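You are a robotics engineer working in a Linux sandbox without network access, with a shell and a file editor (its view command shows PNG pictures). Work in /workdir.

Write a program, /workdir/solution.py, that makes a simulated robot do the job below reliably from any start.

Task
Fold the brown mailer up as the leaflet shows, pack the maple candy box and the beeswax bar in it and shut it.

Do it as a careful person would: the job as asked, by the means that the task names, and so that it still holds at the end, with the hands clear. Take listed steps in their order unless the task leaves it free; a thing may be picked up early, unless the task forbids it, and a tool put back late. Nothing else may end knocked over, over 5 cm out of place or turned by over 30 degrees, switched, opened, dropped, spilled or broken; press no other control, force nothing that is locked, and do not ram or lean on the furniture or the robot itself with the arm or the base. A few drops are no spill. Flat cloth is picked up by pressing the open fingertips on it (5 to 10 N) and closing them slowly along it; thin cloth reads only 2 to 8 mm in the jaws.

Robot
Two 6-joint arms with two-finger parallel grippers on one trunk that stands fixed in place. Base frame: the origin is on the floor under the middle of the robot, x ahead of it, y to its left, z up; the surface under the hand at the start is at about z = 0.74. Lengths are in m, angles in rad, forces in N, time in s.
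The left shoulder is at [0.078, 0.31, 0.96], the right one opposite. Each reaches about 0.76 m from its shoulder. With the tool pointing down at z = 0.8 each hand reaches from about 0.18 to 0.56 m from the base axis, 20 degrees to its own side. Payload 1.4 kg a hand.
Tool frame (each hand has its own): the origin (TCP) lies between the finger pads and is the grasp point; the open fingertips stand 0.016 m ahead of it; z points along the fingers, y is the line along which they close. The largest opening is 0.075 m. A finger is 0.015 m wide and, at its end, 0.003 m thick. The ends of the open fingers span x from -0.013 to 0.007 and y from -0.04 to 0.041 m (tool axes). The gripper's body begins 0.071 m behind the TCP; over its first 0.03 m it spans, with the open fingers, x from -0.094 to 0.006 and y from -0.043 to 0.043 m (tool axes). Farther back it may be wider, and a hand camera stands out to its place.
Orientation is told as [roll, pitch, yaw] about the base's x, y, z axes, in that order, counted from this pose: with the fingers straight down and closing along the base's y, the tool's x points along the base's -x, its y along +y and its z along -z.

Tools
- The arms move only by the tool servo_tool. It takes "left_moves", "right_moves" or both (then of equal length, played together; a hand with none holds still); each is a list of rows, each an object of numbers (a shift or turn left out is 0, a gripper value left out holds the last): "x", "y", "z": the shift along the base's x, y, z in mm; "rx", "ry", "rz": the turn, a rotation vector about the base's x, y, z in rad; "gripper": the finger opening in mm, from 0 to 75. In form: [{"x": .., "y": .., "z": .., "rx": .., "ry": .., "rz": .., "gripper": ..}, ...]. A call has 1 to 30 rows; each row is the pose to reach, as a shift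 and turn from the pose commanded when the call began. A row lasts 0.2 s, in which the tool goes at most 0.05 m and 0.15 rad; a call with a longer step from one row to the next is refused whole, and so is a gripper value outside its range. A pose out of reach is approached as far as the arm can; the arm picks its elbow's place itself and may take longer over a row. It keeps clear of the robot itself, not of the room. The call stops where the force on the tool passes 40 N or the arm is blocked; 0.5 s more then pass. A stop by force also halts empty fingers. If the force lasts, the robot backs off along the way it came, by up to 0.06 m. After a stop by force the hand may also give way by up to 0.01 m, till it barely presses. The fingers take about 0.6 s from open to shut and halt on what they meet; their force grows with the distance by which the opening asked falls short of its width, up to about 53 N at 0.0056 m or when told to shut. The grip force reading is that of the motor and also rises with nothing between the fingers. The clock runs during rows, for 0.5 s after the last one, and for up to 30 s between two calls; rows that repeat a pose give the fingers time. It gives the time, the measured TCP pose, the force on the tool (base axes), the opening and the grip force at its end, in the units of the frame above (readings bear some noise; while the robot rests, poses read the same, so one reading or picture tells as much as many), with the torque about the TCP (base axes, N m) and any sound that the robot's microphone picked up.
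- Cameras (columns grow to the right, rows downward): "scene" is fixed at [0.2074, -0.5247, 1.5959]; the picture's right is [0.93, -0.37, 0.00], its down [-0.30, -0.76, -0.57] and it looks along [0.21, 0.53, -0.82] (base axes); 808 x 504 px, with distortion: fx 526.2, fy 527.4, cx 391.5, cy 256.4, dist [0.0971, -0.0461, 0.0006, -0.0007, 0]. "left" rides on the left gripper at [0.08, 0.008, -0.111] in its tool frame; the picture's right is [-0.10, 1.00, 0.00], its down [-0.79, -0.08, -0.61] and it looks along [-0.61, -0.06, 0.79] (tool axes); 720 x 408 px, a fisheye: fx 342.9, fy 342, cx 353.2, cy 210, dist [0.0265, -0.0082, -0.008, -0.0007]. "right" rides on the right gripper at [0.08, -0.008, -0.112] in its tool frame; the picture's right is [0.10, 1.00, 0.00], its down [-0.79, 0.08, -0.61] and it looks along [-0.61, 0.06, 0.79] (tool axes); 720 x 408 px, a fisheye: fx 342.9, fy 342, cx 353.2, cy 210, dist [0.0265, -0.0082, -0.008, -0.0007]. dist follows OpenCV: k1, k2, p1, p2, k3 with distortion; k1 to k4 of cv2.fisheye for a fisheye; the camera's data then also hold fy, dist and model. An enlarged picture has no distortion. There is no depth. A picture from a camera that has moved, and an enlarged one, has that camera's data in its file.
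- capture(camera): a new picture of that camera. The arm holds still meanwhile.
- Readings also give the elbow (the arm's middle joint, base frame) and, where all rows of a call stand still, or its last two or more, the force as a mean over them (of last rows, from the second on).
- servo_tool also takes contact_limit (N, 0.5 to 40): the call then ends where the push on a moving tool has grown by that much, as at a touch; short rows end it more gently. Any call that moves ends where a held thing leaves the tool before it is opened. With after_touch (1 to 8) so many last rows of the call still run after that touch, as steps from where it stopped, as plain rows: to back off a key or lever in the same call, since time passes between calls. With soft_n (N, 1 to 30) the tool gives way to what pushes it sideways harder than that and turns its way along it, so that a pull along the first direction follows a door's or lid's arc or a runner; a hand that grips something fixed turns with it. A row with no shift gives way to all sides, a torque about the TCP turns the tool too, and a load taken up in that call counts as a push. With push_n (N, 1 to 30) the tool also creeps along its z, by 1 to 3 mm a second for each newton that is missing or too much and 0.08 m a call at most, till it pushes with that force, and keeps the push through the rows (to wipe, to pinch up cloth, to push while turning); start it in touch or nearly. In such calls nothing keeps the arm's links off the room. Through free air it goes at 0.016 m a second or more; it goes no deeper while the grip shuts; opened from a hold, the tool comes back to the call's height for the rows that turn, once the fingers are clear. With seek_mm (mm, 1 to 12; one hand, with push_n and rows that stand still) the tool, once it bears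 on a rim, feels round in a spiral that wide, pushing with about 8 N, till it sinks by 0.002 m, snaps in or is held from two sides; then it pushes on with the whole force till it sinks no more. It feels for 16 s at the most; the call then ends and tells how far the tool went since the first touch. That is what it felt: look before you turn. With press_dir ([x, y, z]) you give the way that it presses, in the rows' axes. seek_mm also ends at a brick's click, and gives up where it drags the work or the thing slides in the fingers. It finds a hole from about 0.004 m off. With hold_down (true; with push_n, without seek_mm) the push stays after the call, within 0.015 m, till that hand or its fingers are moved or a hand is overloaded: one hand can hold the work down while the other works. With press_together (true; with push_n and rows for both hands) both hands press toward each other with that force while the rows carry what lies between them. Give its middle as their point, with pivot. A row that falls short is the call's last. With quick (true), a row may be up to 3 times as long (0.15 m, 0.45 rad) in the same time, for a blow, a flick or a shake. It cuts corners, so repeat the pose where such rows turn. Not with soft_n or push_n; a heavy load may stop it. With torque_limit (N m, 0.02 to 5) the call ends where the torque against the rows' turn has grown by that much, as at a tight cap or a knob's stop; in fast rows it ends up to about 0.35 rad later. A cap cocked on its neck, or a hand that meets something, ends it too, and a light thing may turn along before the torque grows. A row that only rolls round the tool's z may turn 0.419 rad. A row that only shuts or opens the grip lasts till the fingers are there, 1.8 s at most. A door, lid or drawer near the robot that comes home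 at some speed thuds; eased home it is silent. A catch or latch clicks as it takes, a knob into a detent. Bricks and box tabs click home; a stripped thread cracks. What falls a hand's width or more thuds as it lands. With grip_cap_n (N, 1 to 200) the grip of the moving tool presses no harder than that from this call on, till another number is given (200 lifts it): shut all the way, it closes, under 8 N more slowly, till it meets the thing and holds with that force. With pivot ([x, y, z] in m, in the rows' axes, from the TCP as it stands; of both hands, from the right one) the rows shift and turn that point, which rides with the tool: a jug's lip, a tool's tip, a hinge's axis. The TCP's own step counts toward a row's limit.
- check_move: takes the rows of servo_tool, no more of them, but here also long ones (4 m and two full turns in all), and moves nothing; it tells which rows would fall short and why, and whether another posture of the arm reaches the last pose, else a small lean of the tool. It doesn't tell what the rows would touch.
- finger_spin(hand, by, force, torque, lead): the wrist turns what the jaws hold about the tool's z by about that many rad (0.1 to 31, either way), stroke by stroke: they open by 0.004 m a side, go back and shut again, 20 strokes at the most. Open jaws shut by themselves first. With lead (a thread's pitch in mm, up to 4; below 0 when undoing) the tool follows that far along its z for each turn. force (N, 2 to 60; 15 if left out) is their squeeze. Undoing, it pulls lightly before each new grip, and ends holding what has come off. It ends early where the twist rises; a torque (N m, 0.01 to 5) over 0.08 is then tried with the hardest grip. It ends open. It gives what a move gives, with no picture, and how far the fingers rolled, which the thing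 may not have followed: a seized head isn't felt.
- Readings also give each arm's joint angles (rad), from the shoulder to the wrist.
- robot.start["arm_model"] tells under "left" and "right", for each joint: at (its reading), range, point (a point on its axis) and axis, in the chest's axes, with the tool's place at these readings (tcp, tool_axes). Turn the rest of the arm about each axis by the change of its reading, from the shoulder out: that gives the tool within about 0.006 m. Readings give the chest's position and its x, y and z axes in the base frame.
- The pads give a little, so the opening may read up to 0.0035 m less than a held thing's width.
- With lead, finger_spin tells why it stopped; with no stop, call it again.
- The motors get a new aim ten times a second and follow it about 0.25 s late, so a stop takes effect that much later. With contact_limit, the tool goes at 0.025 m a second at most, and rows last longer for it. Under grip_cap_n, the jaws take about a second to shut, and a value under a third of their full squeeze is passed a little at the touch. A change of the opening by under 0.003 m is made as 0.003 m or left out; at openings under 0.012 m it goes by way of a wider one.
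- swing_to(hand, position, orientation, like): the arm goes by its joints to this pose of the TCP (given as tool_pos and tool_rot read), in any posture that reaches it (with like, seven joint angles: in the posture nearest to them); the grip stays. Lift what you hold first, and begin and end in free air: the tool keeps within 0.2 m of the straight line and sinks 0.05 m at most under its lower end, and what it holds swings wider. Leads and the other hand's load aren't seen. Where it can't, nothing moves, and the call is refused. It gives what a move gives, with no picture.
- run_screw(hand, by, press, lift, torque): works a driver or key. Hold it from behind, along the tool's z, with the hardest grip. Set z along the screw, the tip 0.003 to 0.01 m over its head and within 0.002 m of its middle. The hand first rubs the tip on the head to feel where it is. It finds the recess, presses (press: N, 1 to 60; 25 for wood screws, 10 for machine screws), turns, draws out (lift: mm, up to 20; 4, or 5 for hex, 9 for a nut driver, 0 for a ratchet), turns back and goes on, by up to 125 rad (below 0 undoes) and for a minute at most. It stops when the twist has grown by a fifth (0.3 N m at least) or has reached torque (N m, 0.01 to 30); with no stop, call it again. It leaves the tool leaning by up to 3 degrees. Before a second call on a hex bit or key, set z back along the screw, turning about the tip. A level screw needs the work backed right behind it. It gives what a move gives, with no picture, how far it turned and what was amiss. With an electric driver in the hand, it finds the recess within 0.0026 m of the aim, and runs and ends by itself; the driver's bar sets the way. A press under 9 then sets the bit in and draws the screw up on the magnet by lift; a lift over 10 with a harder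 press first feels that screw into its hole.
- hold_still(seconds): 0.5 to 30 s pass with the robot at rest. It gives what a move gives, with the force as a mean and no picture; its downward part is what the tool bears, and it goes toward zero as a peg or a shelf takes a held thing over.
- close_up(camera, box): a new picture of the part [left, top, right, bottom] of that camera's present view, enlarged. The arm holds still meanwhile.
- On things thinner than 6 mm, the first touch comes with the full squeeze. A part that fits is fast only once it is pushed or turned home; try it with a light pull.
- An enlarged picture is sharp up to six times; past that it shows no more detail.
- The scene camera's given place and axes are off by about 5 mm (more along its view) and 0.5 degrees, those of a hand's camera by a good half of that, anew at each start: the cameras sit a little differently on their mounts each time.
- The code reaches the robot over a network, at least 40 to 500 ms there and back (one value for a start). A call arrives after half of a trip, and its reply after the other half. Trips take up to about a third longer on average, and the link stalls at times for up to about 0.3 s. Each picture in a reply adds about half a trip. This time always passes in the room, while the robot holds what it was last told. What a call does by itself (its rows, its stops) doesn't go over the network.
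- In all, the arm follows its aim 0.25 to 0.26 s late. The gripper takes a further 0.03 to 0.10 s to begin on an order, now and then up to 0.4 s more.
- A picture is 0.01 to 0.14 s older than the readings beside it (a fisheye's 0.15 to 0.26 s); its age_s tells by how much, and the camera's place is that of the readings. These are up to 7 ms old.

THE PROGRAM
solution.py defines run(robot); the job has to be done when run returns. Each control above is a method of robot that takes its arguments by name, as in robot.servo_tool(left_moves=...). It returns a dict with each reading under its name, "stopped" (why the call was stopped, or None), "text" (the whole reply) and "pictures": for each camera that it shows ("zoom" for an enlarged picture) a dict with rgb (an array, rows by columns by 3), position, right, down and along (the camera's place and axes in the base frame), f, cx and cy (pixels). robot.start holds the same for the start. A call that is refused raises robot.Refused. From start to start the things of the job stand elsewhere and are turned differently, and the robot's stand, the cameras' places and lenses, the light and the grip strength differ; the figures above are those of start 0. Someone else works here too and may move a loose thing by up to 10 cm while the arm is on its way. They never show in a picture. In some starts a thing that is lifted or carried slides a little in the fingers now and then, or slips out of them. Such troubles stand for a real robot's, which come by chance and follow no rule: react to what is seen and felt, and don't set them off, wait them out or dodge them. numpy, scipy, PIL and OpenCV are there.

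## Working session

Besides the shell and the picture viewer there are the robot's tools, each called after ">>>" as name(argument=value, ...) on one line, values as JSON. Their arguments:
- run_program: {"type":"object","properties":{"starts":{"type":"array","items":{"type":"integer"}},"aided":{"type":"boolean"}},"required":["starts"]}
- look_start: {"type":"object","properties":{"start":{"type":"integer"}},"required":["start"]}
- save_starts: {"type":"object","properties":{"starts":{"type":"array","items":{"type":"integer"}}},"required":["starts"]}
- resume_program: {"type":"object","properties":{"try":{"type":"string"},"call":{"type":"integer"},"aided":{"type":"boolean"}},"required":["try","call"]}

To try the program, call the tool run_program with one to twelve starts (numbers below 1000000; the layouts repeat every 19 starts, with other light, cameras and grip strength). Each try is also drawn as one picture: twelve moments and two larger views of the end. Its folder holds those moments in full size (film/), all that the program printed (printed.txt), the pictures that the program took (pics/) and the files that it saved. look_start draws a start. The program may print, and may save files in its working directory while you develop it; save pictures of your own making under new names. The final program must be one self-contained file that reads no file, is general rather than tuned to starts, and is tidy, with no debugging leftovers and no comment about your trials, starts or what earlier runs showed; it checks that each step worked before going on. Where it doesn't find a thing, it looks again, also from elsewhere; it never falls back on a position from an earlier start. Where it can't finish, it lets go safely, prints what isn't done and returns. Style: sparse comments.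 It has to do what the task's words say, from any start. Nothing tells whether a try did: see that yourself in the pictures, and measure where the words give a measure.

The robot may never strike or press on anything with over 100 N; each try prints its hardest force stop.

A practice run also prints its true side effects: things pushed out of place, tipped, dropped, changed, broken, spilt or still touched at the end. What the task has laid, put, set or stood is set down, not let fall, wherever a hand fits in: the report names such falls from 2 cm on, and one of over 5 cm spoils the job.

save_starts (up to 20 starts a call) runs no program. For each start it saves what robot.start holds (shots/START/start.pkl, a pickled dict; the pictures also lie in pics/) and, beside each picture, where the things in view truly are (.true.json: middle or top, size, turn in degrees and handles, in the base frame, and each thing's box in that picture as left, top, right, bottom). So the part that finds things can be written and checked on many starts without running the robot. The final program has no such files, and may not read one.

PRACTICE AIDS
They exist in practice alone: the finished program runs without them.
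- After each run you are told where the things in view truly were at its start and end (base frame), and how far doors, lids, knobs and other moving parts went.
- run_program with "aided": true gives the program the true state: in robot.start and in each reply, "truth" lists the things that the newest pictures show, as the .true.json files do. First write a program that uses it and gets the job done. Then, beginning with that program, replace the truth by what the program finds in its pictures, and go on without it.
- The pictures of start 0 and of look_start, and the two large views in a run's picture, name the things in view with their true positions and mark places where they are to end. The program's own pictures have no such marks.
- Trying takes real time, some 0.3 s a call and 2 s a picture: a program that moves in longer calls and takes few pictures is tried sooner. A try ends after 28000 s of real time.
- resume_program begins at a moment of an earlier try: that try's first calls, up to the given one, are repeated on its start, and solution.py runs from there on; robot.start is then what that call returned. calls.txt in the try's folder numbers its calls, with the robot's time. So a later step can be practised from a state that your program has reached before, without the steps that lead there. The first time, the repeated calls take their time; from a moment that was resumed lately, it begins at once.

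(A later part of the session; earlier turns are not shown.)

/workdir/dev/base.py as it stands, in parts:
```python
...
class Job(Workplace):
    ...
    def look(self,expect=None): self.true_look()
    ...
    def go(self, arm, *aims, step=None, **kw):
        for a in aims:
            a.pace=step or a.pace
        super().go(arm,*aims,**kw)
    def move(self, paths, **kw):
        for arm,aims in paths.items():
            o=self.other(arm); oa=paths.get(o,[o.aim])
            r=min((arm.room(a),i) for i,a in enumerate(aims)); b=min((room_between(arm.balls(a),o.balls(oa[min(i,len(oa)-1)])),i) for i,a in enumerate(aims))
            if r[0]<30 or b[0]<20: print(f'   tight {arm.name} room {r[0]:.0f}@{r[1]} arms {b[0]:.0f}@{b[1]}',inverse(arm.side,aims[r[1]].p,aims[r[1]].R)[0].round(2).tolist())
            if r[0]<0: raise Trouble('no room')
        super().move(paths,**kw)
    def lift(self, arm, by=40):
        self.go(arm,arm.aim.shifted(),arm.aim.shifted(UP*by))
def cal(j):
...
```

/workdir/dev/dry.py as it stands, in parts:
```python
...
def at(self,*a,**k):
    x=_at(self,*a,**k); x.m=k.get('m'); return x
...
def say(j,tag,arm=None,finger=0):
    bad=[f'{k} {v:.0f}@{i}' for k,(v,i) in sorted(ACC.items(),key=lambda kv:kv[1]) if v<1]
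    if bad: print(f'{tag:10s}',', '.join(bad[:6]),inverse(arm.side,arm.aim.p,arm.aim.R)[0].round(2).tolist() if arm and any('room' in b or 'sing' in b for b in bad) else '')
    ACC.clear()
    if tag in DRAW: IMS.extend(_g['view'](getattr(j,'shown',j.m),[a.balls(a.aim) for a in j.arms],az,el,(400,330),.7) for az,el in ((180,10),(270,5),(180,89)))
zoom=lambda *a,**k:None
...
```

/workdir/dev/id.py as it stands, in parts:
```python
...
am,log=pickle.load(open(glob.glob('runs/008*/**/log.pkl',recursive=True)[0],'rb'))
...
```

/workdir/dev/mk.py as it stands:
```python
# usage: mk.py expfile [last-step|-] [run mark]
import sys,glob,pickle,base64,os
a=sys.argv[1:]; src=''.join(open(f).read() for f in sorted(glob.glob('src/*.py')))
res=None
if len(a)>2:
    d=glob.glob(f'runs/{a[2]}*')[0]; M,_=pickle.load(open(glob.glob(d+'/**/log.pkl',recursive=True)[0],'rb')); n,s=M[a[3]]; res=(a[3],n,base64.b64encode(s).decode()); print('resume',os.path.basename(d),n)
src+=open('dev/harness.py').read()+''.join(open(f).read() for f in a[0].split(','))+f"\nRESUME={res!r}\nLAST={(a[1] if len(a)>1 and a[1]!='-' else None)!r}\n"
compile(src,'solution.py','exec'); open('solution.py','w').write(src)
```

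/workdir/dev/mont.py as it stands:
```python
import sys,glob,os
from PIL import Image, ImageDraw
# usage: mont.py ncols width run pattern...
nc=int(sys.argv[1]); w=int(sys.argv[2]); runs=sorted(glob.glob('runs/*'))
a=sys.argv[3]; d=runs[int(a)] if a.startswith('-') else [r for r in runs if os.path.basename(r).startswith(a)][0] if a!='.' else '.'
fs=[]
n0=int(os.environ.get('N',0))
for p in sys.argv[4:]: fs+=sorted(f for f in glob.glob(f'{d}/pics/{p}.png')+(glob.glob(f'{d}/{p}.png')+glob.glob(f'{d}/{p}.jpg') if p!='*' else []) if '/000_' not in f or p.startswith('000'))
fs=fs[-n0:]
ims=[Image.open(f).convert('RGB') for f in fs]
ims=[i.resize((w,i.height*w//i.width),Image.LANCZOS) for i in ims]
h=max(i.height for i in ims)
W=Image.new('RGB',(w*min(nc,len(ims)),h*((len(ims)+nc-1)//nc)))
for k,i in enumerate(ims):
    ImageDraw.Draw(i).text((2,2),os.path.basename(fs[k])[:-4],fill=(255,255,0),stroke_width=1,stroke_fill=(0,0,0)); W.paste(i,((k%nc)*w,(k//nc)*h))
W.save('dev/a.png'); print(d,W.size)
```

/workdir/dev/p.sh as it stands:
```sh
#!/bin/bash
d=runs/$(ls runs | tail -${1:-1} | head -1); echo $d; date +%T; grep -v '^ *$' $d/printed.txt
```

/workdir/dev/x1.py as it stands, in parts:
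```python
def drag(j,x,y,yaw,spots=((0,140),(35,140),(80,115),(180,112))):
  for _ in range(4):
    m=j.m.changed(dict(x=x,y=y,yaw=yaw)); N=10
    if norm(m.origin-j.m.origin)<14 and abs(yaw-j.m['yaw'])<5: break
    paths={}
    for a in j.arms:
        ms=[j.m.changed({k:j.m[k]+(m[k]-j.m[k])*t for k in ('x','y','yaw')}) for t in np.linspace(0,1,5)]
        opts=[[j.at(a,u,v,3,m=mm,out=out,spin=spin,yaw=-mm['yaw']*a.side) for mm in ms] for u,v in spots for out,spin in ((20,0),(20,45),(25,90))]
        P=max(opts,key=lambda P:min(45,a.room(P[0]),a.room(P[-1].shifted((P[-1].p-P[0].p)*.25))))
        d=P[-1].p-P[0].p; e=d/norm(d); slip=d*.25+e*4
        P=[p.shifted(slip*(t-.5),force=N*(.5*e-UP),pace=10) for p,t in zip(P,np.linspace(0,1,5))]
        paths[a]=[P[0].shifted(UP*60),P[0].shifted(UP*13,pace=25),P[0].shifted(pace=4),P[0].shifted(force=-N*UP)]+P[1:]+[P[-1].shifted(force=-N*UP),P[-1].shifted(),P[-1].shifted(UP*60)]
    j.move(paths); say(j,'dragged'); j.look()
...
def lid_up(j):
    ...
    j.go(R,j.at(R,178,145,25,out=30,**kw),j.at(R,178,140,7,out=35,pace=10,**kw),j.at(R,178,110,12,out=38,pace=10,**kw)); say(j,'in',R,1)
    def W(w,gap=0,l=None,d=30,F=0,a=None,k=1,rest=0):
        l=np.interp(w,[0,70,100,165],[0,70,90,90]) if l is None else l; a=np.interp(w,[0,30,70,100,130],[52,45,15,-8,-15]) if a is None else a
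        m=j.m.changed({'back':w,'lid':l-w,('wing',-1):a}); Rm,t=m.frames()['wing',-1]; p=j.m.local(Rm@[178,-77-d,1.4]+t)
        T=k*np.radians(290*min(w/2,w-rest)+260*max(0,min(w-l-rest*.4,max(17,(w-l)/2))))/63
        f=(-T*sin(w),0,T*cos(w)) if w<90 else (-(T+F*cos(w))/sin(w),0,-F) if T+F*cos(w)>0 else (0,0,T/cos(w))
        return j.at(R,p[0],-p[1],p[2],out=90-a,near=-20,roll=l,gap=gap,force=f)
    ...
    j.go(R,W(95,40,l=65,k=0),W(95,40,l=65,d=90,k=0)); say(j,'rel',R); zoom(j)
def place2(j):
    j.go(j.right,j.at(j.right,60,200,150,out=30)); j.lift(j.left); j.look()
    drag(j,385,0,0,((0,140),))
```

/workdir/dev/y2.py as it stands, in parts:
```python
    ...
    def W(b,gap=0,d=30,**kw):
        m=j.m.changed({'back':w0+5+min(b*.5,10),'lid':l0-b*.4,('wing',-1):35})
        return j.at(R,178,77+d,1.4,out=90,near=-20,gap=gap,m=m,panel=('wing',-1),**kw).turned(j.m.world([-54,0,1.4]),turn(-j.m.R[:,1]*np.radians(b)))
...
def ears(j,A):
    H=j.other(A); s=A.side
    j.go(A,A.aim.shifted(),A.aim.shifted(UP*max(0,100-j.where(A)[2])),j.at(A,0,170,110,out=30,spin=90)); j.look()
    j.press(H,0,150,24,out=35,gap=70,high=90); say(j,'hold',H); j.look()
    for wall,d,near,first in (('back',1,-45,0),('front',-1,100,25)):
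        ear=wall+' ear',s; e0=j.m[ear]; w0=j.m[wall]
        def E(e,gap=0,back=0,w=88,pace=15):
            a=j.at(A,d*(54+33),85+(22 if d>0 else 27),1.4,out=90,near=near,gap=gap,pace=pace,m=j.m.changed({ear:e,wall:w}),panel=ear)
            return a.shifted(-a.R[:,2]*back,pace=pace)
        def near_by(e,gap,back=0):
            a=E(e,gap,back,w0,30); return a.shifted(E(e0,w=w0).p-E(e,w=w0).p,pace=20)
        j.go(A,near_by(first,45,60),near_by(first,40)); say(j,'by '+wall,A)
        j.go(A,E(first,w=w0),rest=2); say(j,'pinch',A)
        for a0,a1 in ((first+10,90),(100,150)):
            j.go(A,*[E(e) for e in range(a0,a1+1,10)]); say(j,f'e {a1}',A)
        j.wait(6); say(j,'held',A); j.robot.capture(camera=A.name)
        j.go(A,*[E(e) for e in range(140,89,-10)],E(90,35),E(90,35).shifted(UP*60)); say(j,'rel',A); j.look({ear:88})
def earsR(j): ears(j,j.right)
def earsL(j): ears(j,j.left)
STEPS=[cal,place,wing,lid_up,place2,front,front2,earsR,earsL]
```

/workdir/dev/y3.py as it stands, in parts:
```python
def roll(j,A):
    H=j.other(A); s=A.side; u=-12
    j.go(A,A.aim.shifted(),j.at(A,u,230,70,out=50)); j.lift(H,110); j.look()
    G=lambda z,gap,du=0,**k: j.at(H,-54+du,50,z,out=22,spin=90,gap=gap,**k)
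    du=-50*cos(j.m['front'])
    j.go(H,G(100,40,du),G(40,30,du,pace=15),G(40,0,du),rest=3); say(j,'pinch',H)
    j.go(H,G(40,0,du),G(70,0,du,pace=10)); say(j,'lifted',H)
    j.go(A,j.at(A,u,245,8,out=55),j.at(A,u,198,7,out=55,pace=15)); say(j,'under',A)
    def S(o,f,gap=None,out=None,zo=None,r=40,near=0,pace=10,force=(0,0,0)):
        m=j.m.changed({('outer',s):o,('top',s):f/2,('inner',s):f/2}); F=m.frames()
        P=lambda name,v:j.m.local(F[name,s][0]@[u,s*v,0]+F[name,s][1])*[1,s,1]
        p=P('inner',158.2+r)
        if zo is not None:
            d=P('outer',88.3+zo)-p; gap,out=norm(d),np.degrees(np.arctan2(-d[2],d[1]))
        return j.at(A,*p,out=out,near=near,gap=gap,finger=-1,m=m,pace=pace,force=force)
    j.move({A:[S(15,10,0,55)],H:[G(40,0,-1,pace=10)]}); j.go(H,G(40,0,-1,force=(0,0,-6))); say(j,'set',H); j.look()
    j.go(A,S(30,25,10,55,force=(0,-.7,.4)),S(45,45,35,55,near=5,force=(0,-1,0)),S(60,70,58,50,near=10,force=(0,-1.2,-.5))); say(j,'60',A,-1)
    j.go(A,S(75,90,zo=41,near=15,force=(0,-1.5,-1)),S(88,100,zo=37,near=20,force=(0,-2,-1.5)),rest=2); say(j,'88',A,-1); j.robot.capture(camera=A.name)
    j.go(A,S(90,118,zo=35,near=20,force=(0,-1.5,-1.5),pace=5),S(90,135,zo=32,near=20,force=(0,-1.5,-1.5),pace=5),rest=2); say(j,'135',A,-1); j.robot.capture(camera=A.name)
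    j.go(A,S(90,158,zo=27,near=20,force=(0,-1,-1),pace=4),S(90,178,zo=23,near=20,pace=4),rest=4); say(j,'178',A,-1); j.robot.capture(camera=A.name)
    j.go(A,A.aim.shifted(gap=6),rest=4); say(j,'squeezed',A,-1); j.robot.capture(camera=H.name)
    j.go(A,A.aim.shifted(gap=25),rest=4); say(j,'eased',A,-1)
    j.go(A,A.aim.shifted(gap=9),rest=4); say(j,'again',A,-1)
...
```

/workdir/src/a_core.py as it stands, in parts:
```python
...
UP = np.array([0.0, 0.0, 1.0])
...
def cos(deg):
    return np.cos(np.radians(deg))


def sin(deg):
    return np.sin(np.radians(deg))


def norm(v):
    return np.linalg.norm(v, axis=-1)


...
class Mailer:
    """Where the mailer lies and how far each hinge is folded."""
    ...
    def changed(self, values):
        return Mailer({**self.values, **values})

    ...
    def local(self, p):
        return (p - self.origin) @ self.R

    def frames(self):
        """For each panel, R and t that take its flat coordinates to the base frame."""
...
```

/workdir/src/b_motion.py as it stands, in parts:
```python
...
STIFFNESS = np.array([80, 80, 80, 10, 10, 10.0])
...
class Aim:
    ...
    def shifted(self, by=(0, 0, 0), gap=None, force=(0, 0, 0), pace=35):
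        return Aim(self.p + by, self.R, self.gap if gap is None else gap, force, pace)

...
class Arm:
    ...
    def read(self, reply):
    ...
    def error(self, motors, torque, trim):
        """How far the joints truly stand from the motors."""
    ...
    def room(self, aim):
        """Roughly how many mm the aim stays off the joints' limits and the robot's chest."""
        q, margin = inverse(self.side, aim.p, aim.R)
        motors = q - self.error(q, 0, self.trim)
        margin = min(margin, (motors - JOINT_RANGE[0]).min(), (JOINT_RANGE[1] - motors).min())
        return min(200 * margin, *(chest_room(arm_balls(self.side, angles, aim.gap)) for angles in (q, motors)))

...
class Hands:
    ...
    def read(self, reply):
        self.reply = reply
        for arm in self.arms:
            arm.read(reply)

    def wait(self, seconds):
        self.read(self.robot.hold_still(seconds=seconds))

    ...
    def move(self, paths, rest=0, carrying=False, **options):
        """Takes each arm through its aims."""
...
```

```bash
cd /workdir && python3 - <<'E'
s=open('dev/x1.py').read()
i=s.index("    def W(w,gap=0"); k=s.index("def place2")
s=s[:i]+'''    def W(w,gap=0,l=None,d=16,F=0,a=None,k=1,rest=0):
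        l=np.interp(w,[0,70,100,165],[0,40,50,50]) if l is None else l; a=np.interp(w,[0,30,70,100,130],[52,45,30,20,15]) if a is None else a
        m=j.m.changed({'back':w,'lid':l-w,('wing',-1):a})
        T=k*np.radians(290*min(w/2,w-rest)+260*max(0,min(w-l-rest*.65,max(17,(w-l)/2))))/63
        f=(-T*sin(w),0,T*cos(w)) if w<90 else (-(T+F*cos(w))/sin(w),0,-F) if T+F*cos(w)>0 else (0,0,T/cos(w))
        x=j.at(R,178,77+d,1.4,out=90,near=-20,gap=gap,m=m,panel=('wing',-1)); x.force=j.m.R@f
        return x
    j.go(R,W(0,20,d=30),W(0,12),W(0),rest=3); say(j,'pinch',R)
    w0=0
    for w in (40,70,100,120):
        j.go(R,*[W(x) for x in range(w0+10,w+1,10)],step=12); say(j,f'w {w}',R); w0=w
    j.go(R,W(120,F=10)); say(j,'down',R)
    j.go(j.left,j.left.aim.shifted(),j.left.aim.shifted(UP*10),j.at(j.left,-30,200,60,out=40,spin=90,yaw=10)); say(j,'free',R)
    j.go(R,W(130,F=12),W(140,F=14),W(148,F=14),step=8,rest=2); say(j,'w 148',R)
    real=lambda:180-np.degrees(np.arcsin(.5+(R.p-W(150).p)[2]/63))
    for F in (17,20,23,26,26):
        if real()>147: break
        j.go(R,W(152,F=F,k=F/14),rest=2); say(j,f'F {F} {real():.0f}',R)
    j.wait(8); say(j,f'held {real():.0f}',R); zoom(j)
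    j.go(R,*[W(x,F=6,rest=88) for x in (140,130,120)],W(108,l=42,k=0),step=12); say(j,'up',R)
    j.go(R,W(108,50,l=42,k=0),W(100,50,l=38,d=90,k=0)); say(j,'rel',R); zoom(j); j.look({'back':88,'lid':-58,('wing',-1):20})
'''+s[k:]
open('dev/x1.py','w').write(s)
s=open('dev/y2.py').read()
s=s.replace("(('back',1,-45,0),('front',-1,100,25))","(('back',1,-70,20),('front',-1,100,30))").replace("85+(22 if d>0 else 27)","85+(32 if d>0 else 27)").replace("((first+10,90),(100,150))","((first+10,90),(100,140))").replace("range(140,89,-10)","range(130,89,-10)")
open('dev/y2.py','w').write(s)
E
python3 dev/mk.py dev/base.py,dev/x1.py,dev/y2.py,dev/y3.py lid_up 037 wing; python3 dev/dry.py; python3 dev/mk.py dev/base.py,dev/x1.py,dev/y2.py,dev/y3.py place2 037 wing
```

```text
resume 037_start4 47
-- lid_up
in         r:Rw -5@2 
pinch      r:Rw -1@2 
w 40       r:Rw -1@2 
w 70       r:Rw -1@2 
w 100      r:Rw -1@1 
w 120      r:Rw -1@1 
down       r:Rw -1@0 
w 148      r:room -2@2, r:Rw -1@0 [0.21, 0.3, 2.65, -0.57, 0.62, 0.05]
up         r:Rw -8@3, r:room -1@0 [0.14, 0.31, 2.41, -0.19, 0.59, 0.04]
resume 037_start4 47
```

>>> resume_program(try="037_start4", call=47, aided=true)

```text
start 4: the program ran to its end; ended at 121 s after 18 calls; force stops 0; side effects: none; picture: runs/050_start4/film.png
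truly, at the start (base frame, m): brown mailer middle [0.419, 0.02, 0.741], turned -72.0 degrees; maple candy box middle [0.542, 0.26, 0.749], turned -105.0 degrees; brown mailer inside top [0.423, 0.021, 0.743], turned -72.0 degrees; beeswax bar middle [0.485, -0.336, 0.748], turned 107.0 degrees; brown mailer right front ear middle [0.372, -0.109, 0.741], turned to -0.0 degrees (shut 90.0, open 0.0); brown mailer front wall middle [0.338, -0.006, 0.741], turned to 0.0 degrees (shut 90.0, open 0.0); brown mailer right outer wall middle [0.455, -0.094, 0.741], turned to -0.0 degrees (shut 90.0, open 0.0); brown mailer right wall top middle [0.466, -0.128, 0.741], turned to 0.0 degrees (shut 90.0, open 0.0); brown mailer right inner wall middle [0.476, -0.16, 0.741], turned to 0.0 degrees (shut 90.0, open 0.0); brown mailer left front ear middle [0.306, 0.098, 0.741], turned to -0.0 degrees (shut 90.0, open 0.0); brown mailer right back ear middle [0.532, -0.058, 0.741], turned to 0.0 degrees (shut 90.0, open 0.0); brown mailer back wall middle [0.5, 0.046, 0.741], turned to -0.0 degrees (shut 90.0, open 0.0); brown mailer left outer wall middle [0.382, 0.134, 0.741], turned to -0.0 degrees (shut 90.0, open 0.0); brown mailer left inner wall middle [0.361, 0.2, 0.741], turned to 0.0 degrees (shut 90.0, open 0.0); brown mailer left wall top middle [0.372, 0.167, 0.741], turned to 0.0 degrees (shut 90.0, open 0.0); brown mailer right lid wing middle [0.611, -0.024, 0.741], turned to 0.0 degrees (shut 90.0, open 0.0)
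truly, at the end (base frame, m): brown mailer middle [0.255, 0.038, 0.742], turned -111.0 degrees; maple candy box middle [0.542, 0.26, 0.749], turned -105.0 degrees; brown mailer inside top [0.258, 0.037, 0.743], turned -111.0 degrees; beeswax bar middle [0.485, -0.336, 0.748], turned 107.0 degrees; brown mailer left inner wall middle [0.323, 0.215, 0.743], turned to 0.3 degrees (shut 90.0, open 0.0); brown mailer left wall top middle [0.31, 0.183, 0.742], turned to 0.5 degrees (shut 90.0, open 0.0); brown mailer left outer wall middle [0.298, 0.15, 0.742], turned to 0.4 degrees (shut 90.0, open 0.0); brown mailer left back ear middle [0.37, 0.111, 0.754], turned to 0.0 degrees (shut 90.0, open 0.0); brown mailer right lid wing middle [0.353, -0.105, 0.811], turned to 22.6 degrees (shut 90.0, open 0.0); brown mailer left lid wing middle [0.43, 0.078, 0.804], turned to 0.1 degrees (shut 90.0, open 0.0); brown mailer left front ear middle [0.215, 0.17, 0.742], turned to 1.3 degrees (shut 90.0, open 0.0); brown mailer right inner wall middle [0.187, -0.138, 0.742], turned to -0.0 degrees (shut 90.0, open 0.0); brown mailer right back ear middle [0.292, -0.092, 0.754], turned to 0.3 degrees (shut 90.0, open 0.0); brown mailer right wall top middle [0.199, -0.106, 0.742], turned to 0.1 degrees (shut 90.0, open 0.0); brown mailer right outer wall middle [0.212, -0.074, 0.742], turned to -0.0 degrees (shut 90.0, open 0.0); brown mailer back wall middle [0.332, 0.009, 0.755], turned to 24.8 degrees (shut 90.0, open 0.0)
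truly, parts that move: brown mailer right front ear turns from 90 (shut) to 0 (open) degrees: -0 at the start, -0 to -0 on the way, 0 at the end; brown mailer front wall turns from 90 (shut) to 0 (open) degrees: 0 at the start, 0 to 0 on the way, -0 at the end; brown mailer right outer wall turns from 90 (shut) to 0 (open) degrees: -0 at the start, -0 to 1.1 on the way, -0 at the end; brown mailer right wall top turns from 90 (shut) to 0 (open) degrees: 0 at the start, 0 to 0.1 on the way, 0.1 at the end; brown mailer right inner wall turns from 90 (shut) to 0 (open) degrees: 0 at the start, 0 to 0 on the way, -0 at the end; brown mailer left front ear turns from 90 (shut) to 0 (open) degrees: -0 at the start, -0 to 1.3 on the way, 1.3 at the end; brown mailer right back ear turns from 90 (shut) to 0 (open) degrees: 0 at the start, 0 to 0.3 on the way, 0.3 at the end; brown mailer back wall turns from 90 (shut) to 0 (open) degrees: -0 at the start, -0 to 75.9 on the way, 24.8 at the end
```

```bash
cd /workdir && dev/p.sh; N=2 python3 dev/mont.py 2 600 -1 '*'
```

```text
runs/050_start4
11:15:18
 49    85s hold       l [-30.8  24.9   2. ] e[-5.8 -0.1 -3. ] F[ 0.4  1.3 29.3] g56 | 310,9,0,-16d,t0 Rw=25
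 50    88s in         r [178.3 113.6  12.7] e[0.1 3.6 0.3] F[-2.9  2.5  1.9] g50 | 310,9,0,-16d,t0 Rw=27
 51    90s pinch      r [179.1  85.6  15.8] e[ 1.1 -1.3  1.8] F[-1.4  1.   3.2] g2 | 310,9,0,-15d,t0 Rw=51
 52    93s w 40       r [160.4  88.2  67.3] e[ 6.  -0.8 -8. ] F[ 3.1 -3.  -5.1] g2 | 310,9,1,-16d,t0 back=28 lid=-4 Rw=42
 53    94s w 70       r [128.5  91.2 101.1] e[11.4  0.4 -4.8] F[ 6.6 -1.7 -4.3] g2 | 310,9,1,-16d,t0 back=54 lid=-10 Rw=32
 54    96s w 100      r [100.6  93.3 115.7] e[22.6  1.2  2. ] F[8.5 0.8 1.2] g2 | 309,9,0,-16d,t0 back=71 lid=-12 Rw=22
 55    98s w 120      r [ 92.2  94.  116.9] e[34.1  1.6 11.2] F[ 8.4 10.9 12.7] g2 | 309,9,0,-16d,t0 back=76 lid=-15 Rw=18
 56    99s down       r [102.1  94.5 111.9] e[44.1  2.2  6.2] F[ 6.8  3.6 12.9] g2 | 309,9,0,-16d,t0 back=65 lid=-3
 57   102s free       r [ 50.1 103.4  83.8] e[ -8.   11.1 -21.8] F[ 3.9 -0.1  3.9] g2 | 218,27,1,-16d,t0 back=33 lid=14 Rw=20
   tight right room 29@2 arms 285@0 [0.2, 0.3, 2.65, -0.56, 0.61, 0.04]
 58   104s w 148      r [ 54.  104.5  63.3] e[ 17.5  12.1 -20.8] F[4.8 0.1 6.6] g2 | 218,27,2,-16d,t1 back=10 lid=43 Rw=23
 59   113s held 170   r [ 54.  105.2  62.1] e[ 17.5  12.7 -22. ] F[3.7 0.2 4.6] g2 | 218,26,2,-17d,t1 
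 61   115s up         r [ 81.4  93.6 101.7] e[ 5.1  1.5 -4.2] F[-3.1 -0.1 -0.4] g2 | 258,37,18,-23d,t5 back=25 lid=17 Rw=12
 62   117s rel        r [ 78.8 161.7 124.8] e[ 6.8  0.2 -0.5] F[ 0.  -1.  -1.5] g50 | 255,38,1,-21d,t0 lid=19 Rw=23
 63   117s MARK lid_up | 255,38,1,-21d,t0 back=25? lid=19 Rw=23
   tight right room -16@1 arms 193@1 [0.73, 0.22, 2.64, 0.04, 1.31, 0.76]
Traceback (most recent call last):
  File "solution.py", line 616, in run
    f(job); mark(job,f.__name__)
    ~^^^^^
  File "solution.py", line 710, in place2
    drag(j,385,0,0,((0,140),))
    ~~~~^^^^^^^^^^^^^^^^^^^^^^
  File "solution.py", line 665, in drag
    j.move(paths); say(j,'dragged'); j.look()
    ~~~~~~^^^^^^^
  File "solution.py", line 647, in move
    if r[0]<0: raise Trouble('no room')
               ^^^^^^^^^^^^^^^^^^^^^^^^
<run_path>.Trouble: no room
 65   121s failed     | 255,38,1,-21d,t0 
real 83
runs/050_start4 (1200, 376)
```

View /workdir/dev/a.png

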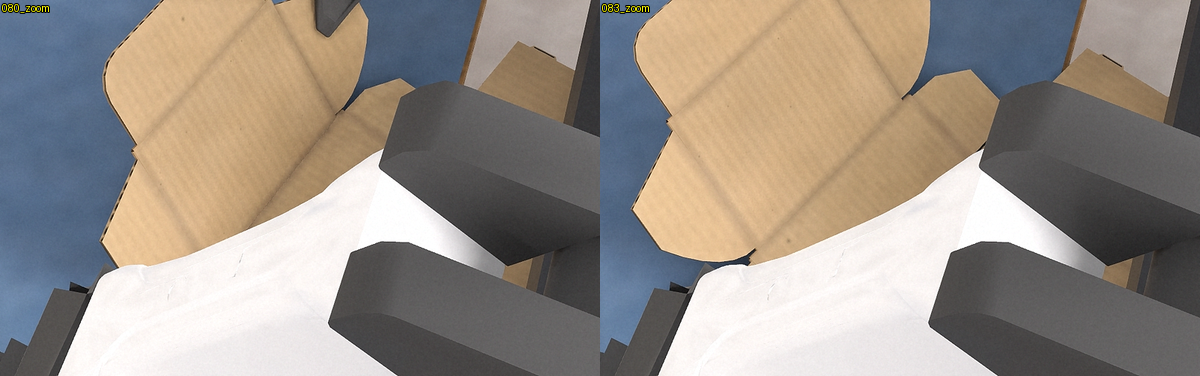

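```bash
cd /workdir && python3 - <<'E'
s=open('dev/y2.py').read()
i=s.index("    for wall,d,near,first in"); k=s.index("def earsR")
s=s[:i]+'''    for wall,d in (('back',1),('front',-1)):
        ear=wall+' ear',s; e0=j.m[ear]
        def E(e,r=38,rest=e0,k=1,pace=9):
            T=k*np.radians(50*max(0,min(max(13,e/2),e-rest)))/r; m=j.m.changed({ear:e}); Rm,t=m.frames()[ear]
            kw=dict(out=50,yaw=np.interp(e,[0,40,145],[-14,0,32])) if d>0 else dict(out=45,spin=np.interp(e,[50,120],[115,65]))
            off=np.interp(e,[0,90,145],[8,5,7]) if d>0 else 5
            return j.at(A,*j.m.local(Rm@[d*(54+14),s*(85+r),1.4-off]+t)*[1,s,1],force=(-d*T*cos(e),-T*sin(e),0),pace=pace,m=j.m.changed({ear:max(e,e0)}),**kw)
        a=E(e0-18,k=0,pace=20); out=E(e0-12,75,k=0,pace=35)
        j.go(A,out.shifted(UP*70),out,a); say(j,'by '+wall,A)
        for a0,a1 in ((5,45),(55,95),(105,145)):
            j.go(A,*[E(e) for e in range(a0,a1+1,10)]); say(j,f'e {a1}',A)
        j.wait(6); say(j,'held',A); j.robot.capture(camera=A.name)
        b=E(70,k=0)
        j.go(A,*[E(e,rest=88) for e in range(135,60,-10)],b.shifted(j.m.R@[0,40*s,30])); say(j,'rel',A); j.look({ear:88})
'''+s[k:]
open('dev/y2.py','w').write(s)
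s=open('dev/y3.py').read()
s=s.replace("j.at(A,u,230,70,out=50)","j.at(A,u,230,70,out=50,yaw=20)").replace("j.at(A,u,245,8,out=55),j.at(A,u,198,7,out=55,pace=15)","j.at(A,u,240,10,out=52,yaw=20),j.at(A,u,198,9,out=52,yaw=15,pace=15)")
open('dev/y3.py','w').write(s)
E
python3 dev/mk.py dev/base.py,dev/x1.py,dev/y2.py,dev/y3.py - 047 front2; python3 dev/dry.py
```

```text
resume 047_start4 93
-- earsR
e 95       r:body/Rw -0@4 
e 145      r:body/Rw -7@4 
rel        r:body/Rw -6@0 
by front   r:Rfe 1@2 
e 45       r:Rfe -3@0 
e 95       r:Rfe 1@2 
rel        r:Rfe 1@6 
-- earsL
by back    l:room -420884172843146@0, l:Lbe -9@2, l:body/Lw -4@2, l:Li -1@1 [-0.16, 1.61, 0.24, 1.54, 2.38, 0.48]
e 45       l:room -153369987190256@0, l:Lbe -5@0 [-0.11, 1.23, 0.98, 1.05, 2.44, 0.15]
e 145      l:body/Lw -3@4 
rel        l:body/Lw -2@0 
by front   l:room -71@0 [-0.17, 0.59, 2.11, 0.51, 2.35, 2.06]
e 45       l:room -42@0, l:Lfe -1@0 [-0.18, 0.69, 1.9, 0.61, 2.35, 2.06]
e 95       l:room -18@0, l:Lfe 1@2 [-0.27, 0.77, 1.72, 0.63, 2.36, 1.4]
rel        l:room -2@8, l:Lfe 1@6 [-0.12, 0.69, 1.73, 0.84, 2.35, 1.92]
-- rollL
pinch      r:front -3@2, l:room -2@0 [0.73, 0.53, 1.93, 0.36, 1.35, -0.57]
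lifted     r:front -3@0 
set        r:front -6@0, l:Li -2@0 
60         l:Li 1@0 
178        l:Li 0@1, l:Lo 0@1, l:Lt 0@1 
squeezed   l:Lfe -1@0 
again      l:Lfe 1@0 
```

```bash
cd /workdir && python3 - <<'E'
s=open('dev/y2.py').read()
s=s.replace("def earsR(j)","def place3(j):\n    j.lift(j.left,110); j.move({a:[j.at(a,0,170,110,out=20,spin=45)] for a in j.arms}); j.look(); drag(j,380,0,0,((0,150),))\ndef earsR(j)").replace("front2,earsR","front2,place3,earsR").replace("[115,65]","[108,65]").replace("[-14,0,32]","[-10,5,36]").replace("E(e0-12,75,","E(e0-12,65,")
open('dev/y2.py','w').write(s)
s=open('dev/x1.py').read()
s=s.replace("say(j,'dragged'); j.look()","say(j,'dragged'); j.look(dict(x=x,y=y,yaw=yaw))")
open('dev/x1.py','w').write(s)
s=open('src/b_motion.py').read()
s=s.replace("        motors = q - self.error(q, 0, self.trim)\n        margin","        if margin < 0:\n            return 200 * margin\n        motors = q - self.error(q, 0, self.trim)\n        margin")
open('src/b_motion.py','w').write(s)
E
python3 dev/mk.py dev/base.py,dev/x1.py,dev/y2.py,dev/y3.py - 047 front2; python3 dev/dry.py
```

```text
resume 047_start4 93
-- place3
dragged    r:body/Rw -12@2, l:Lfe -8@7 
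-- earsR
e 45       r:Rbe 1@0 
e 145      r:body/Rw -1@4 
rel        r:body/Rw 0@0 
by front   r:Rfe -0@2 
e 45       r:Rfe -5@0 
e 95       r:Rfe 0@1 
rel        r:Rfe 0@7 
-- earsL
e 45       l:Lbe 1@0 
by front   l:Lfe -0@2 
e 45       l:Lfe -5@0 
e 95       l:Lfe 0@1 
rel        l:Lfe 0@7 
-- rollL
pinch      r:front -3@2 
lifted     r:front -3@0 
set        r:front -6@0, l:Li -2@0 
60         l:Li 1@0 
178        l:Li 0@1, l:Lo 0@1, l:Lt 0@1 
squeezed   l:Lfe -1@0 
again      l:Lfe 1@0 
```

```bash
cd /workdir && sed -i 's/((20,0),(20,45),(25,90))/((30,0),(30,45),(35,90))/' dev/x1.py && python3 dev/mk.py dev/base.py,dev/x1.py,dev/y2.py,dev/y3.py - 047 front2
```

```text
resume 047_start4 93
```

>>> resume_program(try="047_start4", call=93, aided=true)

```text
start 4: the program ran to its end; ended at 339 s after 54 calls; force stops 0; side effects: gift box front is still touched; gift box left side is still touched; gift box left inner is still touched; picture: runs/051_start4/film.png
truly, at the start (base frame, m): brown mailer middle [0.419, 0.02, 0.741], turned -72.0 degrees; maple candy box middle [0.542, 0.26, 0.749], turned -105.0 degrees; brown mailer inside top [0.423, 0.021, 0.743], turned -72.0 degrees; beeswax bar middle [0.485, -0.336, 0.748], turned 107.0 degrees; brown mailer right front ear middle [0.372, -0.109, 0.741], turned to -0.0 degrees (shut 90.0, open 0.0); brown mailer front wall middle [0.338, -0.006, 0.741], turned to 0.0 degrees (shut 90.0, open 0.0); brown mailer right outer wall middle [0.455, -0.094, 0.741], turned to -0.0 degrees (shut 90.0, open 0.0); brown mailer right wall top middle [0.466, -0.128, 0.741], turned to 0.0 degrees (shut 90.0, open 0.0); brown mailer right inner wall middle [0.476, -0.16, 0.741], turned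 to 0.0 degrees (shut 90.0, open 0.0); brown mailer left front ear middle [0.306, 0.098, 0.741], turned to -0.0 degrees (shut 90.0, open 0.0); brown mailer right back ear middle [0.532, -0.058, 0.741], turned to 0.0 degrees (shut 90.0, open 0.0); brown mailer back wall middle [0.5, 0.046, 0.741], turned to -0.0 degrees (shut 90.0, open 0.0); brown mailer left outer wall middle [0.382, 0.134, 0.741], turned to -0.0 degrees (shut 90.0, open 0.0); brown mailer left inner wall middle [0.361, 0.2, 0.741], turned to 0.0 degrees (shut 90.0, open 0.0); brown mailer left wall top middle [0.372, 0.167, 0.741], turned to 0.0 degrees (shut 90.0, open 0.0); brown mailer right lid wing middle [0.611, -0.024, 0.741], turned to 0.0 degrees (shut 90.0, open 0.0)
truly, at the end (base frame, m): brown mailer middle [0.381, -0.004, 0.741], turned -93.0 degrees; maple candy box middle [0.542, 0.26, 0.749], turned -105.0 degrees; brown mailer inside top [0.385, -0.004, 0.743], turned -93.0 degrees; beeswax bar middle [0.485, -0.336, 0.748], turned 107.0 degrees; brown mailer left inner wall middle [0.384, 0.07, 0.78], turned to 116.5 degrees (shut 90.0, open 0.0); brown mailer left outer wall middle [0.385, 0.084, 0.773], turned to 90.0 degrees (shut 90.0, open 0.0); brown mailer left front ear middle [0.355, 0.083, 0.771], turned to 89.5 degrees (shut 90.0, open 0.0); brown mailer left wall top middle [0.385, 0.082, 0.807], turned to 44.9 degrees (shut 90.0, open 0.0); brown mailer right front ear middle [0.347, -0.089, 0.771], turned to 86.1 degrees (shut 90.0, open 0.0); brown mailer front wall middle [0.327, -0.001, 0.773], turned to 90.7 degrees (shut 90.0, open 0.0); brown mailer left back ear middle [0.432, 0.079, 0.779], turned to 90.0 degrees (shut 90.0, open 0.0); brown mailer right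 outer wall middle [0.375, -0.124, 0.742], turned to 0.4 degrees (shut 90.0, open 0.0); brown mailer back wall middle [0.45, -0.007, 0.769], turned to 61.3 degrees (shut 90.0, open 0.0); brown mailer right wall top middle [0.374, -0.159, 0.742], turned to -0.1 degrees (shut 90.0, open 0.0); brown mailer right back ear middle [0.44, -0.115, 0.77], turned to 10.4 degrees (shut 90.0, open 0.0); brown mailer left lid wing middle [0.513, 0.09, 0.827], turned to 0.1 degrees (shut 90.0, open 0.0)
truly, parts that move: brown mailer right front ear turns from 90 (shut) to 0 (open) degrees: -0 at the start, -17.2 to 146.7 on the way, 86.1 at the end; brown mailer front wall turns from 90 (shut) to 0 (open) degrees: 0 at the start, 0 to 142.6 on the way, 90.7 at the end; brown mailer right outer wall turns from 90 (shut) to 0 (open) degrees: -0 at the start, -0 to 0.6 on the way, 0.4 at the end; brown mailer right wall top turns from 90 (shut) to 0 (open) degrees: 0 at the start, -0.3 to 0 on the way, -0.1 at the end; brown mailer right inner wall turns from 90 (shut) to 0 (open) degrees: 0 at the start, 0 to 0.4 on the way, 0.3 at the end; brown mailer left front ear turns from 90 (shut) to 0 (open) degrees: -0 at the start, -17.2 to 148.6 on the way, 89.5 at the end; brown mailer right back ear turns from 90 (shut) to 0 (open) degrees: 0 at the start, -7.4 to 14.2 on the way, 10.4 at the end; brown mailer back wall turns from 90 (shut) to 0 (open) degrees: -0 at the start, -0 to 78.5 on the way, 61.3 at the end
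```

```bash
cd /workdir && dev/p.sh; N=6 python3 dev/mont.py 3 480 -1 '*'
```

```text
runs/051_start4
11:23:37
 97   213s dragged    | 383,1,1,-2d,t0 front=85? back=76? lid=-25? Lfe=-6 Lbe=-7 Rfe=-6 Rbe=-7 Rw=9
 97   213s MARK place3 | 383,1,1,-2d,t0 front=85? back=76? lid=-25? Lfe=-6 Lbe=-7 Rfe=-6 Rbe=-7 Rw=9
 99   223s hold       l [ -6.8 150.5   0.5] e[-6.8  0.5 -4.5] F[-0.4  0.9 27.6] g70 | 383,1,1,-2d,t0 
100   227s by back    r [ 75.  115.3   1.4] e[-5.2 -0.5 -7.8] F[ 2.7  0.3 -1.1] g0 | 383,1,1,-2d,t0 
101   229s e 45       r [ 24.3 118.   16.7] e[-11.5   1.6  -3.8] F[ 2.3 -0.3 -1.8] g0 | 383,1,1,-2d,t0 Rbe=14
102   230s e 95       r [12.4 85.2 23. ] e[-8.  -1.6 -1.4] F[ 1.6 -0.1 -1.6] g0 | 383,1,1,-2d,t0 
103   232s e 145      r [35.3 55.5 25.6] e[ 4.5 -2.4  3.9] F[1.3 0.1 0.8] g0 | 383,1,1,-2d,t0 
104   239s held       r [38.  57.2 25.5] e[ 7.2 -0.7  3.8] F[0.4 0.1 0.4] g0 | 383,1,1,-2d,t0 
106   242s rel        r [ 30.4 144.2  57.2] e[5.6 0.9 3.9] F[ 1.5  0.3 -0.3] g0 | 383,1,1,-2d,t0 Rbe=10
107   246s by front   r [-73.7 116.7  13.6] e[ 1.6 -0.9  0.2] F[-0.3  0.8  0.3] g0 | 383,1,1,-2d,t0 
108   248s e 45       r [-41.9 118.9  12.9] e[-9.8  3.5 -4.7] F[-3.9  1.2  1. ] g0 | 383,1,1,-2d,t0 front=89 Rfe=23
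109   250s e 95       r [-16.   88.5  18.5] e[ 1.1  1.9 -0.4] F[-1.6  0.9  0.7] g0 | 383,1,1,-2d,t0 front=85 back=74 Rfe=93
110   252s e 145      r [-34.6  57.9  17.8] e[-5.1  1.2  0. ] F[ 2.5  0.6 -1.3] g0 | 383,1,1,-2d,t0 front=78 Rfe=146
111   258s held       r [-35.1  57.5  17.8] e[-5.6  0.8  0. ] F[ 2.5  1.2 -1.7] g0 | 383,1,1,-2d,t0 
113   261s rel        r [-13.3 141.6  51. ] e[ 8.2 -1.1  2.4] F[ 1.1 -0.1 -1.1] g0 | 383,1,1,-2d,t0 Rfe=86
113   261s MARK earsR | 383,1,1,-2d,t0 front=78? back=74? lid=-26? Lfe=-6 Lbe=-7 Rfe=86 Rbe=10 Rw=9
115   268s hold       r [ -3.1 153.3   2. ] e[-3.1  3.3 -3. ] F[ 1.9  1.1 26.2] g69 | 383,1,1,-2d,t0 
116   273s by back    l [ 74.6 110.6   2.2] e[-5.8 -5.4 -6.4] F[ 3.9  0.2 -1. ] g0 | 383,1,1,-2d,t0 
117   275s e 45       l [ 30.3 119.1  16. ] e[-6.1  2.6 -4.9] F[ 2.3  1.4 -1.8] g0 | 383,1,1,-2d,t0 Lbe=45
118   276s e 95       l [ 7.6 87.6 18.7] e[-13.3   0.7  -6.6] F[ 0.6  1.4 -1.3] g0 | 383,1,0,-2d,t0 back=66 Lbe=83
119   278s e 145      l [22.5 55.5 20.1] e[-8.8 -2.4 -2.2] F[-1.3  1.4  1.1] g0 | 383,1,1,-2d,t0 back=48 Lbe=120
120   284s held       l [25.3 53.6 21.6] e[-6.  -4.3 -0.7] F[-1.8  0.4  0.7] g0 | 383,1,1,-2d,t0 back=43
122   287s rel        l [ 23.3 145.4  53.5] e[-1.9  2.  -0.5] F[-0.2 -0.4 -0.7] g0 | 383,1,1,-2d,t0 back=55? Lbe=70
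123   292s by front   l [-75.7 117.9   9.8] e[ 0.8  0.2 -1.1] F[-0.7  0.3  0.5] g0 | 383,1,1,-2d,t0 
124   294s e 45       l [-41.4 120.6  15.8] e[-7.3  5.2 -4.2] F[-2.6  1.3  1.4] g0 | 383,1,1,-2d,t0 front=87 Lfe=26
125   296s e 95       l [-22.2  89.2  21.2] e[-2.7  2.5 -1.8] F[-3.   1.7  0.2] g0 | 383,1,1,-2d,t0 front=85 Lfe=92
126   298s e 145      l [-36.4  57.1  20.1] e[-4.8  0.4 -0.3] F[ 3.1  1.3 -0.4] g0 | 383,1,1,-2d,t0 front=77 Lfe=148
127   304s held       l [-36.6  56.9  20. ] e[-5.   0.1 -0.5] F[ 2.4  1.7 -1.4] g0 | 383,1,1,-2d,t0 
129   307s rel        l [-16.9 141.8  52.9] e[ 6.7 -0.9  0.7] F[-0.4  0.5 -0.7] g0 | 383,1,1,-2d,t0 Lfe=87
129   307s MARK earsL | 383,1,1,-2d,t0 front=77? back=56? lid=-26? Lfe=87 Lbe=70 Rfe=86 Rbe=10 Rw=9
132   318s pinch      r [-63.1  48.7  40.6] e[ 2.  -1.3  0.6] F[-0.4  0.2  0.8] g3 | 373,4,1,-2d,t0 front=90 back=58
133   320s lifted     r [-65.2  47.7  69.9] e[-0.1 -2.3 -0.1] F[ 0.5  0.4 -1.5] g3 | 370,3,15,-2d,t16 front=74
134   321s under      l [-14.6 201.9   5.6] e[-2.6  3.9 -3.4] F[-1.1  2.6  0.4] g0 | 368,-7,15,-3d,t13 front=78 Lo=3
136   324s set        r [-56.5  53.1  40.1] e[-1.5  3.1  0.1] F[-0.7 -0.5 10.1] g3 | 381,-4,0,-3d,t0 front=91 Lo=11 Lt=8 Li=8
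137   327s 60         l [-17.   92.1  93.1] e[-5.1 -2.6 -1.5] F[ 1.4  0.6 -0.6] g58 | 381,-4,0,-3d,t0 Lfe=89 Lbe=87 Lo=86 Lt=6 Li=5
138   329s 88         l [-16.6  44.6  68.6] e[-4.7 -1.4  3.5] F[-1.1  3.2  2.8] g52 | 381,-4,0,-3d,t0 Lfe=91 Lbe=96 Lo=90 Lt=63 Li=29
140   331s 135        l [-13.6  52.2  42.1] e[-1.4 -0.6  2.2] F[-1.   2.2  4.8] g37 | 381,-4,0,-3d,t0 Lfe=90 Lbe=91 Lt=48 Li=86
142   334s 178        l [-13.   67.1  36.6] e[-1.1 -6.4 11.6] F[-3.1  0.3 12.2] g21 | 381,-4,0,-3d,t0 back=60 Lbe=90 Lt=43 Li=113
144   336s squeezed   l [-13.1  67.6  36.6] e[-1.1 -6.2 11.6] F[-3.3  0.7 12.2] g21 | 381,-4,0,-3d,t0 
146   338s eased      l [-9.5 62.9 33.4] e[ 2.5 -8.1  8.1] F[-0.7 -0.9  5.7] g26 | 381,-4,0,-3d,t0 Lt=40
147   339s again      l [-9.1 69.5 32.8] e[ 2.8 -5.   7.9] F[-3.2 -1.4  8.3] g19 | 381,-4,0,-3d,t0 Lt=45 Li=116
147   339s MARK rollL | 381,-4,0,-3d,t0 front=91 back=61 lid=-26? Lfe=90 Lbe=90 Lo=90 Lt=45 Li=116 Rfe=86 Rbe=10 Rw=9?
real 264
runs/051_start4 (1440, 544)
```

View /workdir/dev/a.png

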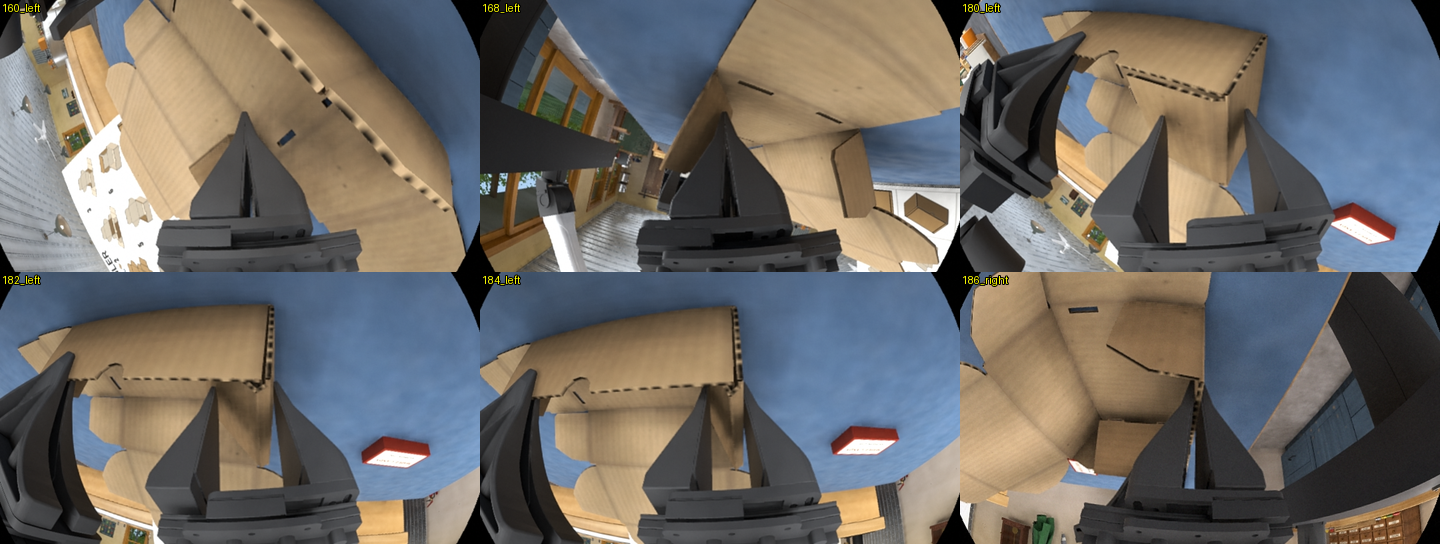

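```bash
cd /workdir && cat dev/id.py; python3 - <<'E'
s=open('dev/base.py').read()
s=s.replace("        super().move(paths,**kw)\n","""        super().move(paths,**kw)
        for a in paths: self.robot.log.append((self.robot.n,'track',dict(side=a.side,force=a.aim.force,heading=a.heading,lag=a.torque/STIFFNESS,motors=a.motors,err=a.q-a.last_q,e=a.p-a.aim.p)))
""")
open('dev/base.py','w').write(s)
E
cat > dev/z1.py <<'E'
def track(j):
    rng=np.random.default_rng(1); j.m=Mailer(dict(x=380,y=0,yaw=0))
    def rand(a):
        while 1:
            x=j.at(a,rng.uniform(-80,120),rng.uniform(130,230),rng.uniform(60,130),out=rng.uniform(0,55),near=rng.uniform(-15,25),spin=rng.uniform(-20,110))
            if a.room(x)>45: return x
    for i in range(16):
        j.move({a:[rand(a)] for a in j.arms},rest=0 if i%2 else 2)
        for k in range(4):
            P={}
            for a in j.arms:
                while 1:
                    d=rng.normal(size=3); x=a.aim.shifted(d/norm(d)*rng.choice([5,12,30]),pace=rng.choice([5,12,30]))
                    l=j.m.local(x.p)
                    if a.room(x)>35 and l[2]>45 and l[1]*a.side>110 and l[0]<130: break
                P[a]=[x]
            j.move(P)
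STEPS=[cal,track]
E
python3 dev/mk.py dev/base.py,dev/z1.py
```

```text
import sys,glob; sys.path.insert(0,'dev')
from lib0 import *
np.set_printoptions(precision=3)
am,log=pickle.load(open(glob.glob('runs/008*/**/log.pkl',recursive=True)[0],'rb'))
for h in ['left','right']:
    k=Kin(am[h]); E=[];T=[];D=[];qq=None;Z=[]
    for qc,r in log:
        q=np.array(r[h+'_joint angles'])[k.j]; p=np.array(r[h+'_tool_pos'])*1000
        J=k.jac(q,p); J[:3]/=1000
        T.append(J.T@np.r_[r[h+'_mean force'],r[h+'_ft_torque']]); E.append(q-qc[h]); D.append(q-(q if qq is None else qq)); qq=q
        Z.append(np.r_[k.chain(q)[0],r[h+'_mean force']])
    E=np.array(E);T=np.array(T);D=np.array(D)
    for j in range(6):
        A=np.c_[T[:,j],-np.clip(D[:,j]/.002,-1,1),np.ones(len(T))]; c=np.linalg.lstsq(A,E[:,j],rcond=None)[0]
        print(h,j,'kp %.1f fr %.4f off %.4f'%(1/c[0],c[1],c[2]),'res %.4f of %.4f'%(np.std(A@c-E[:,j]),E[:,j].std()))
    if h=='left': print(np.array(Z)[:10].round(1))
```

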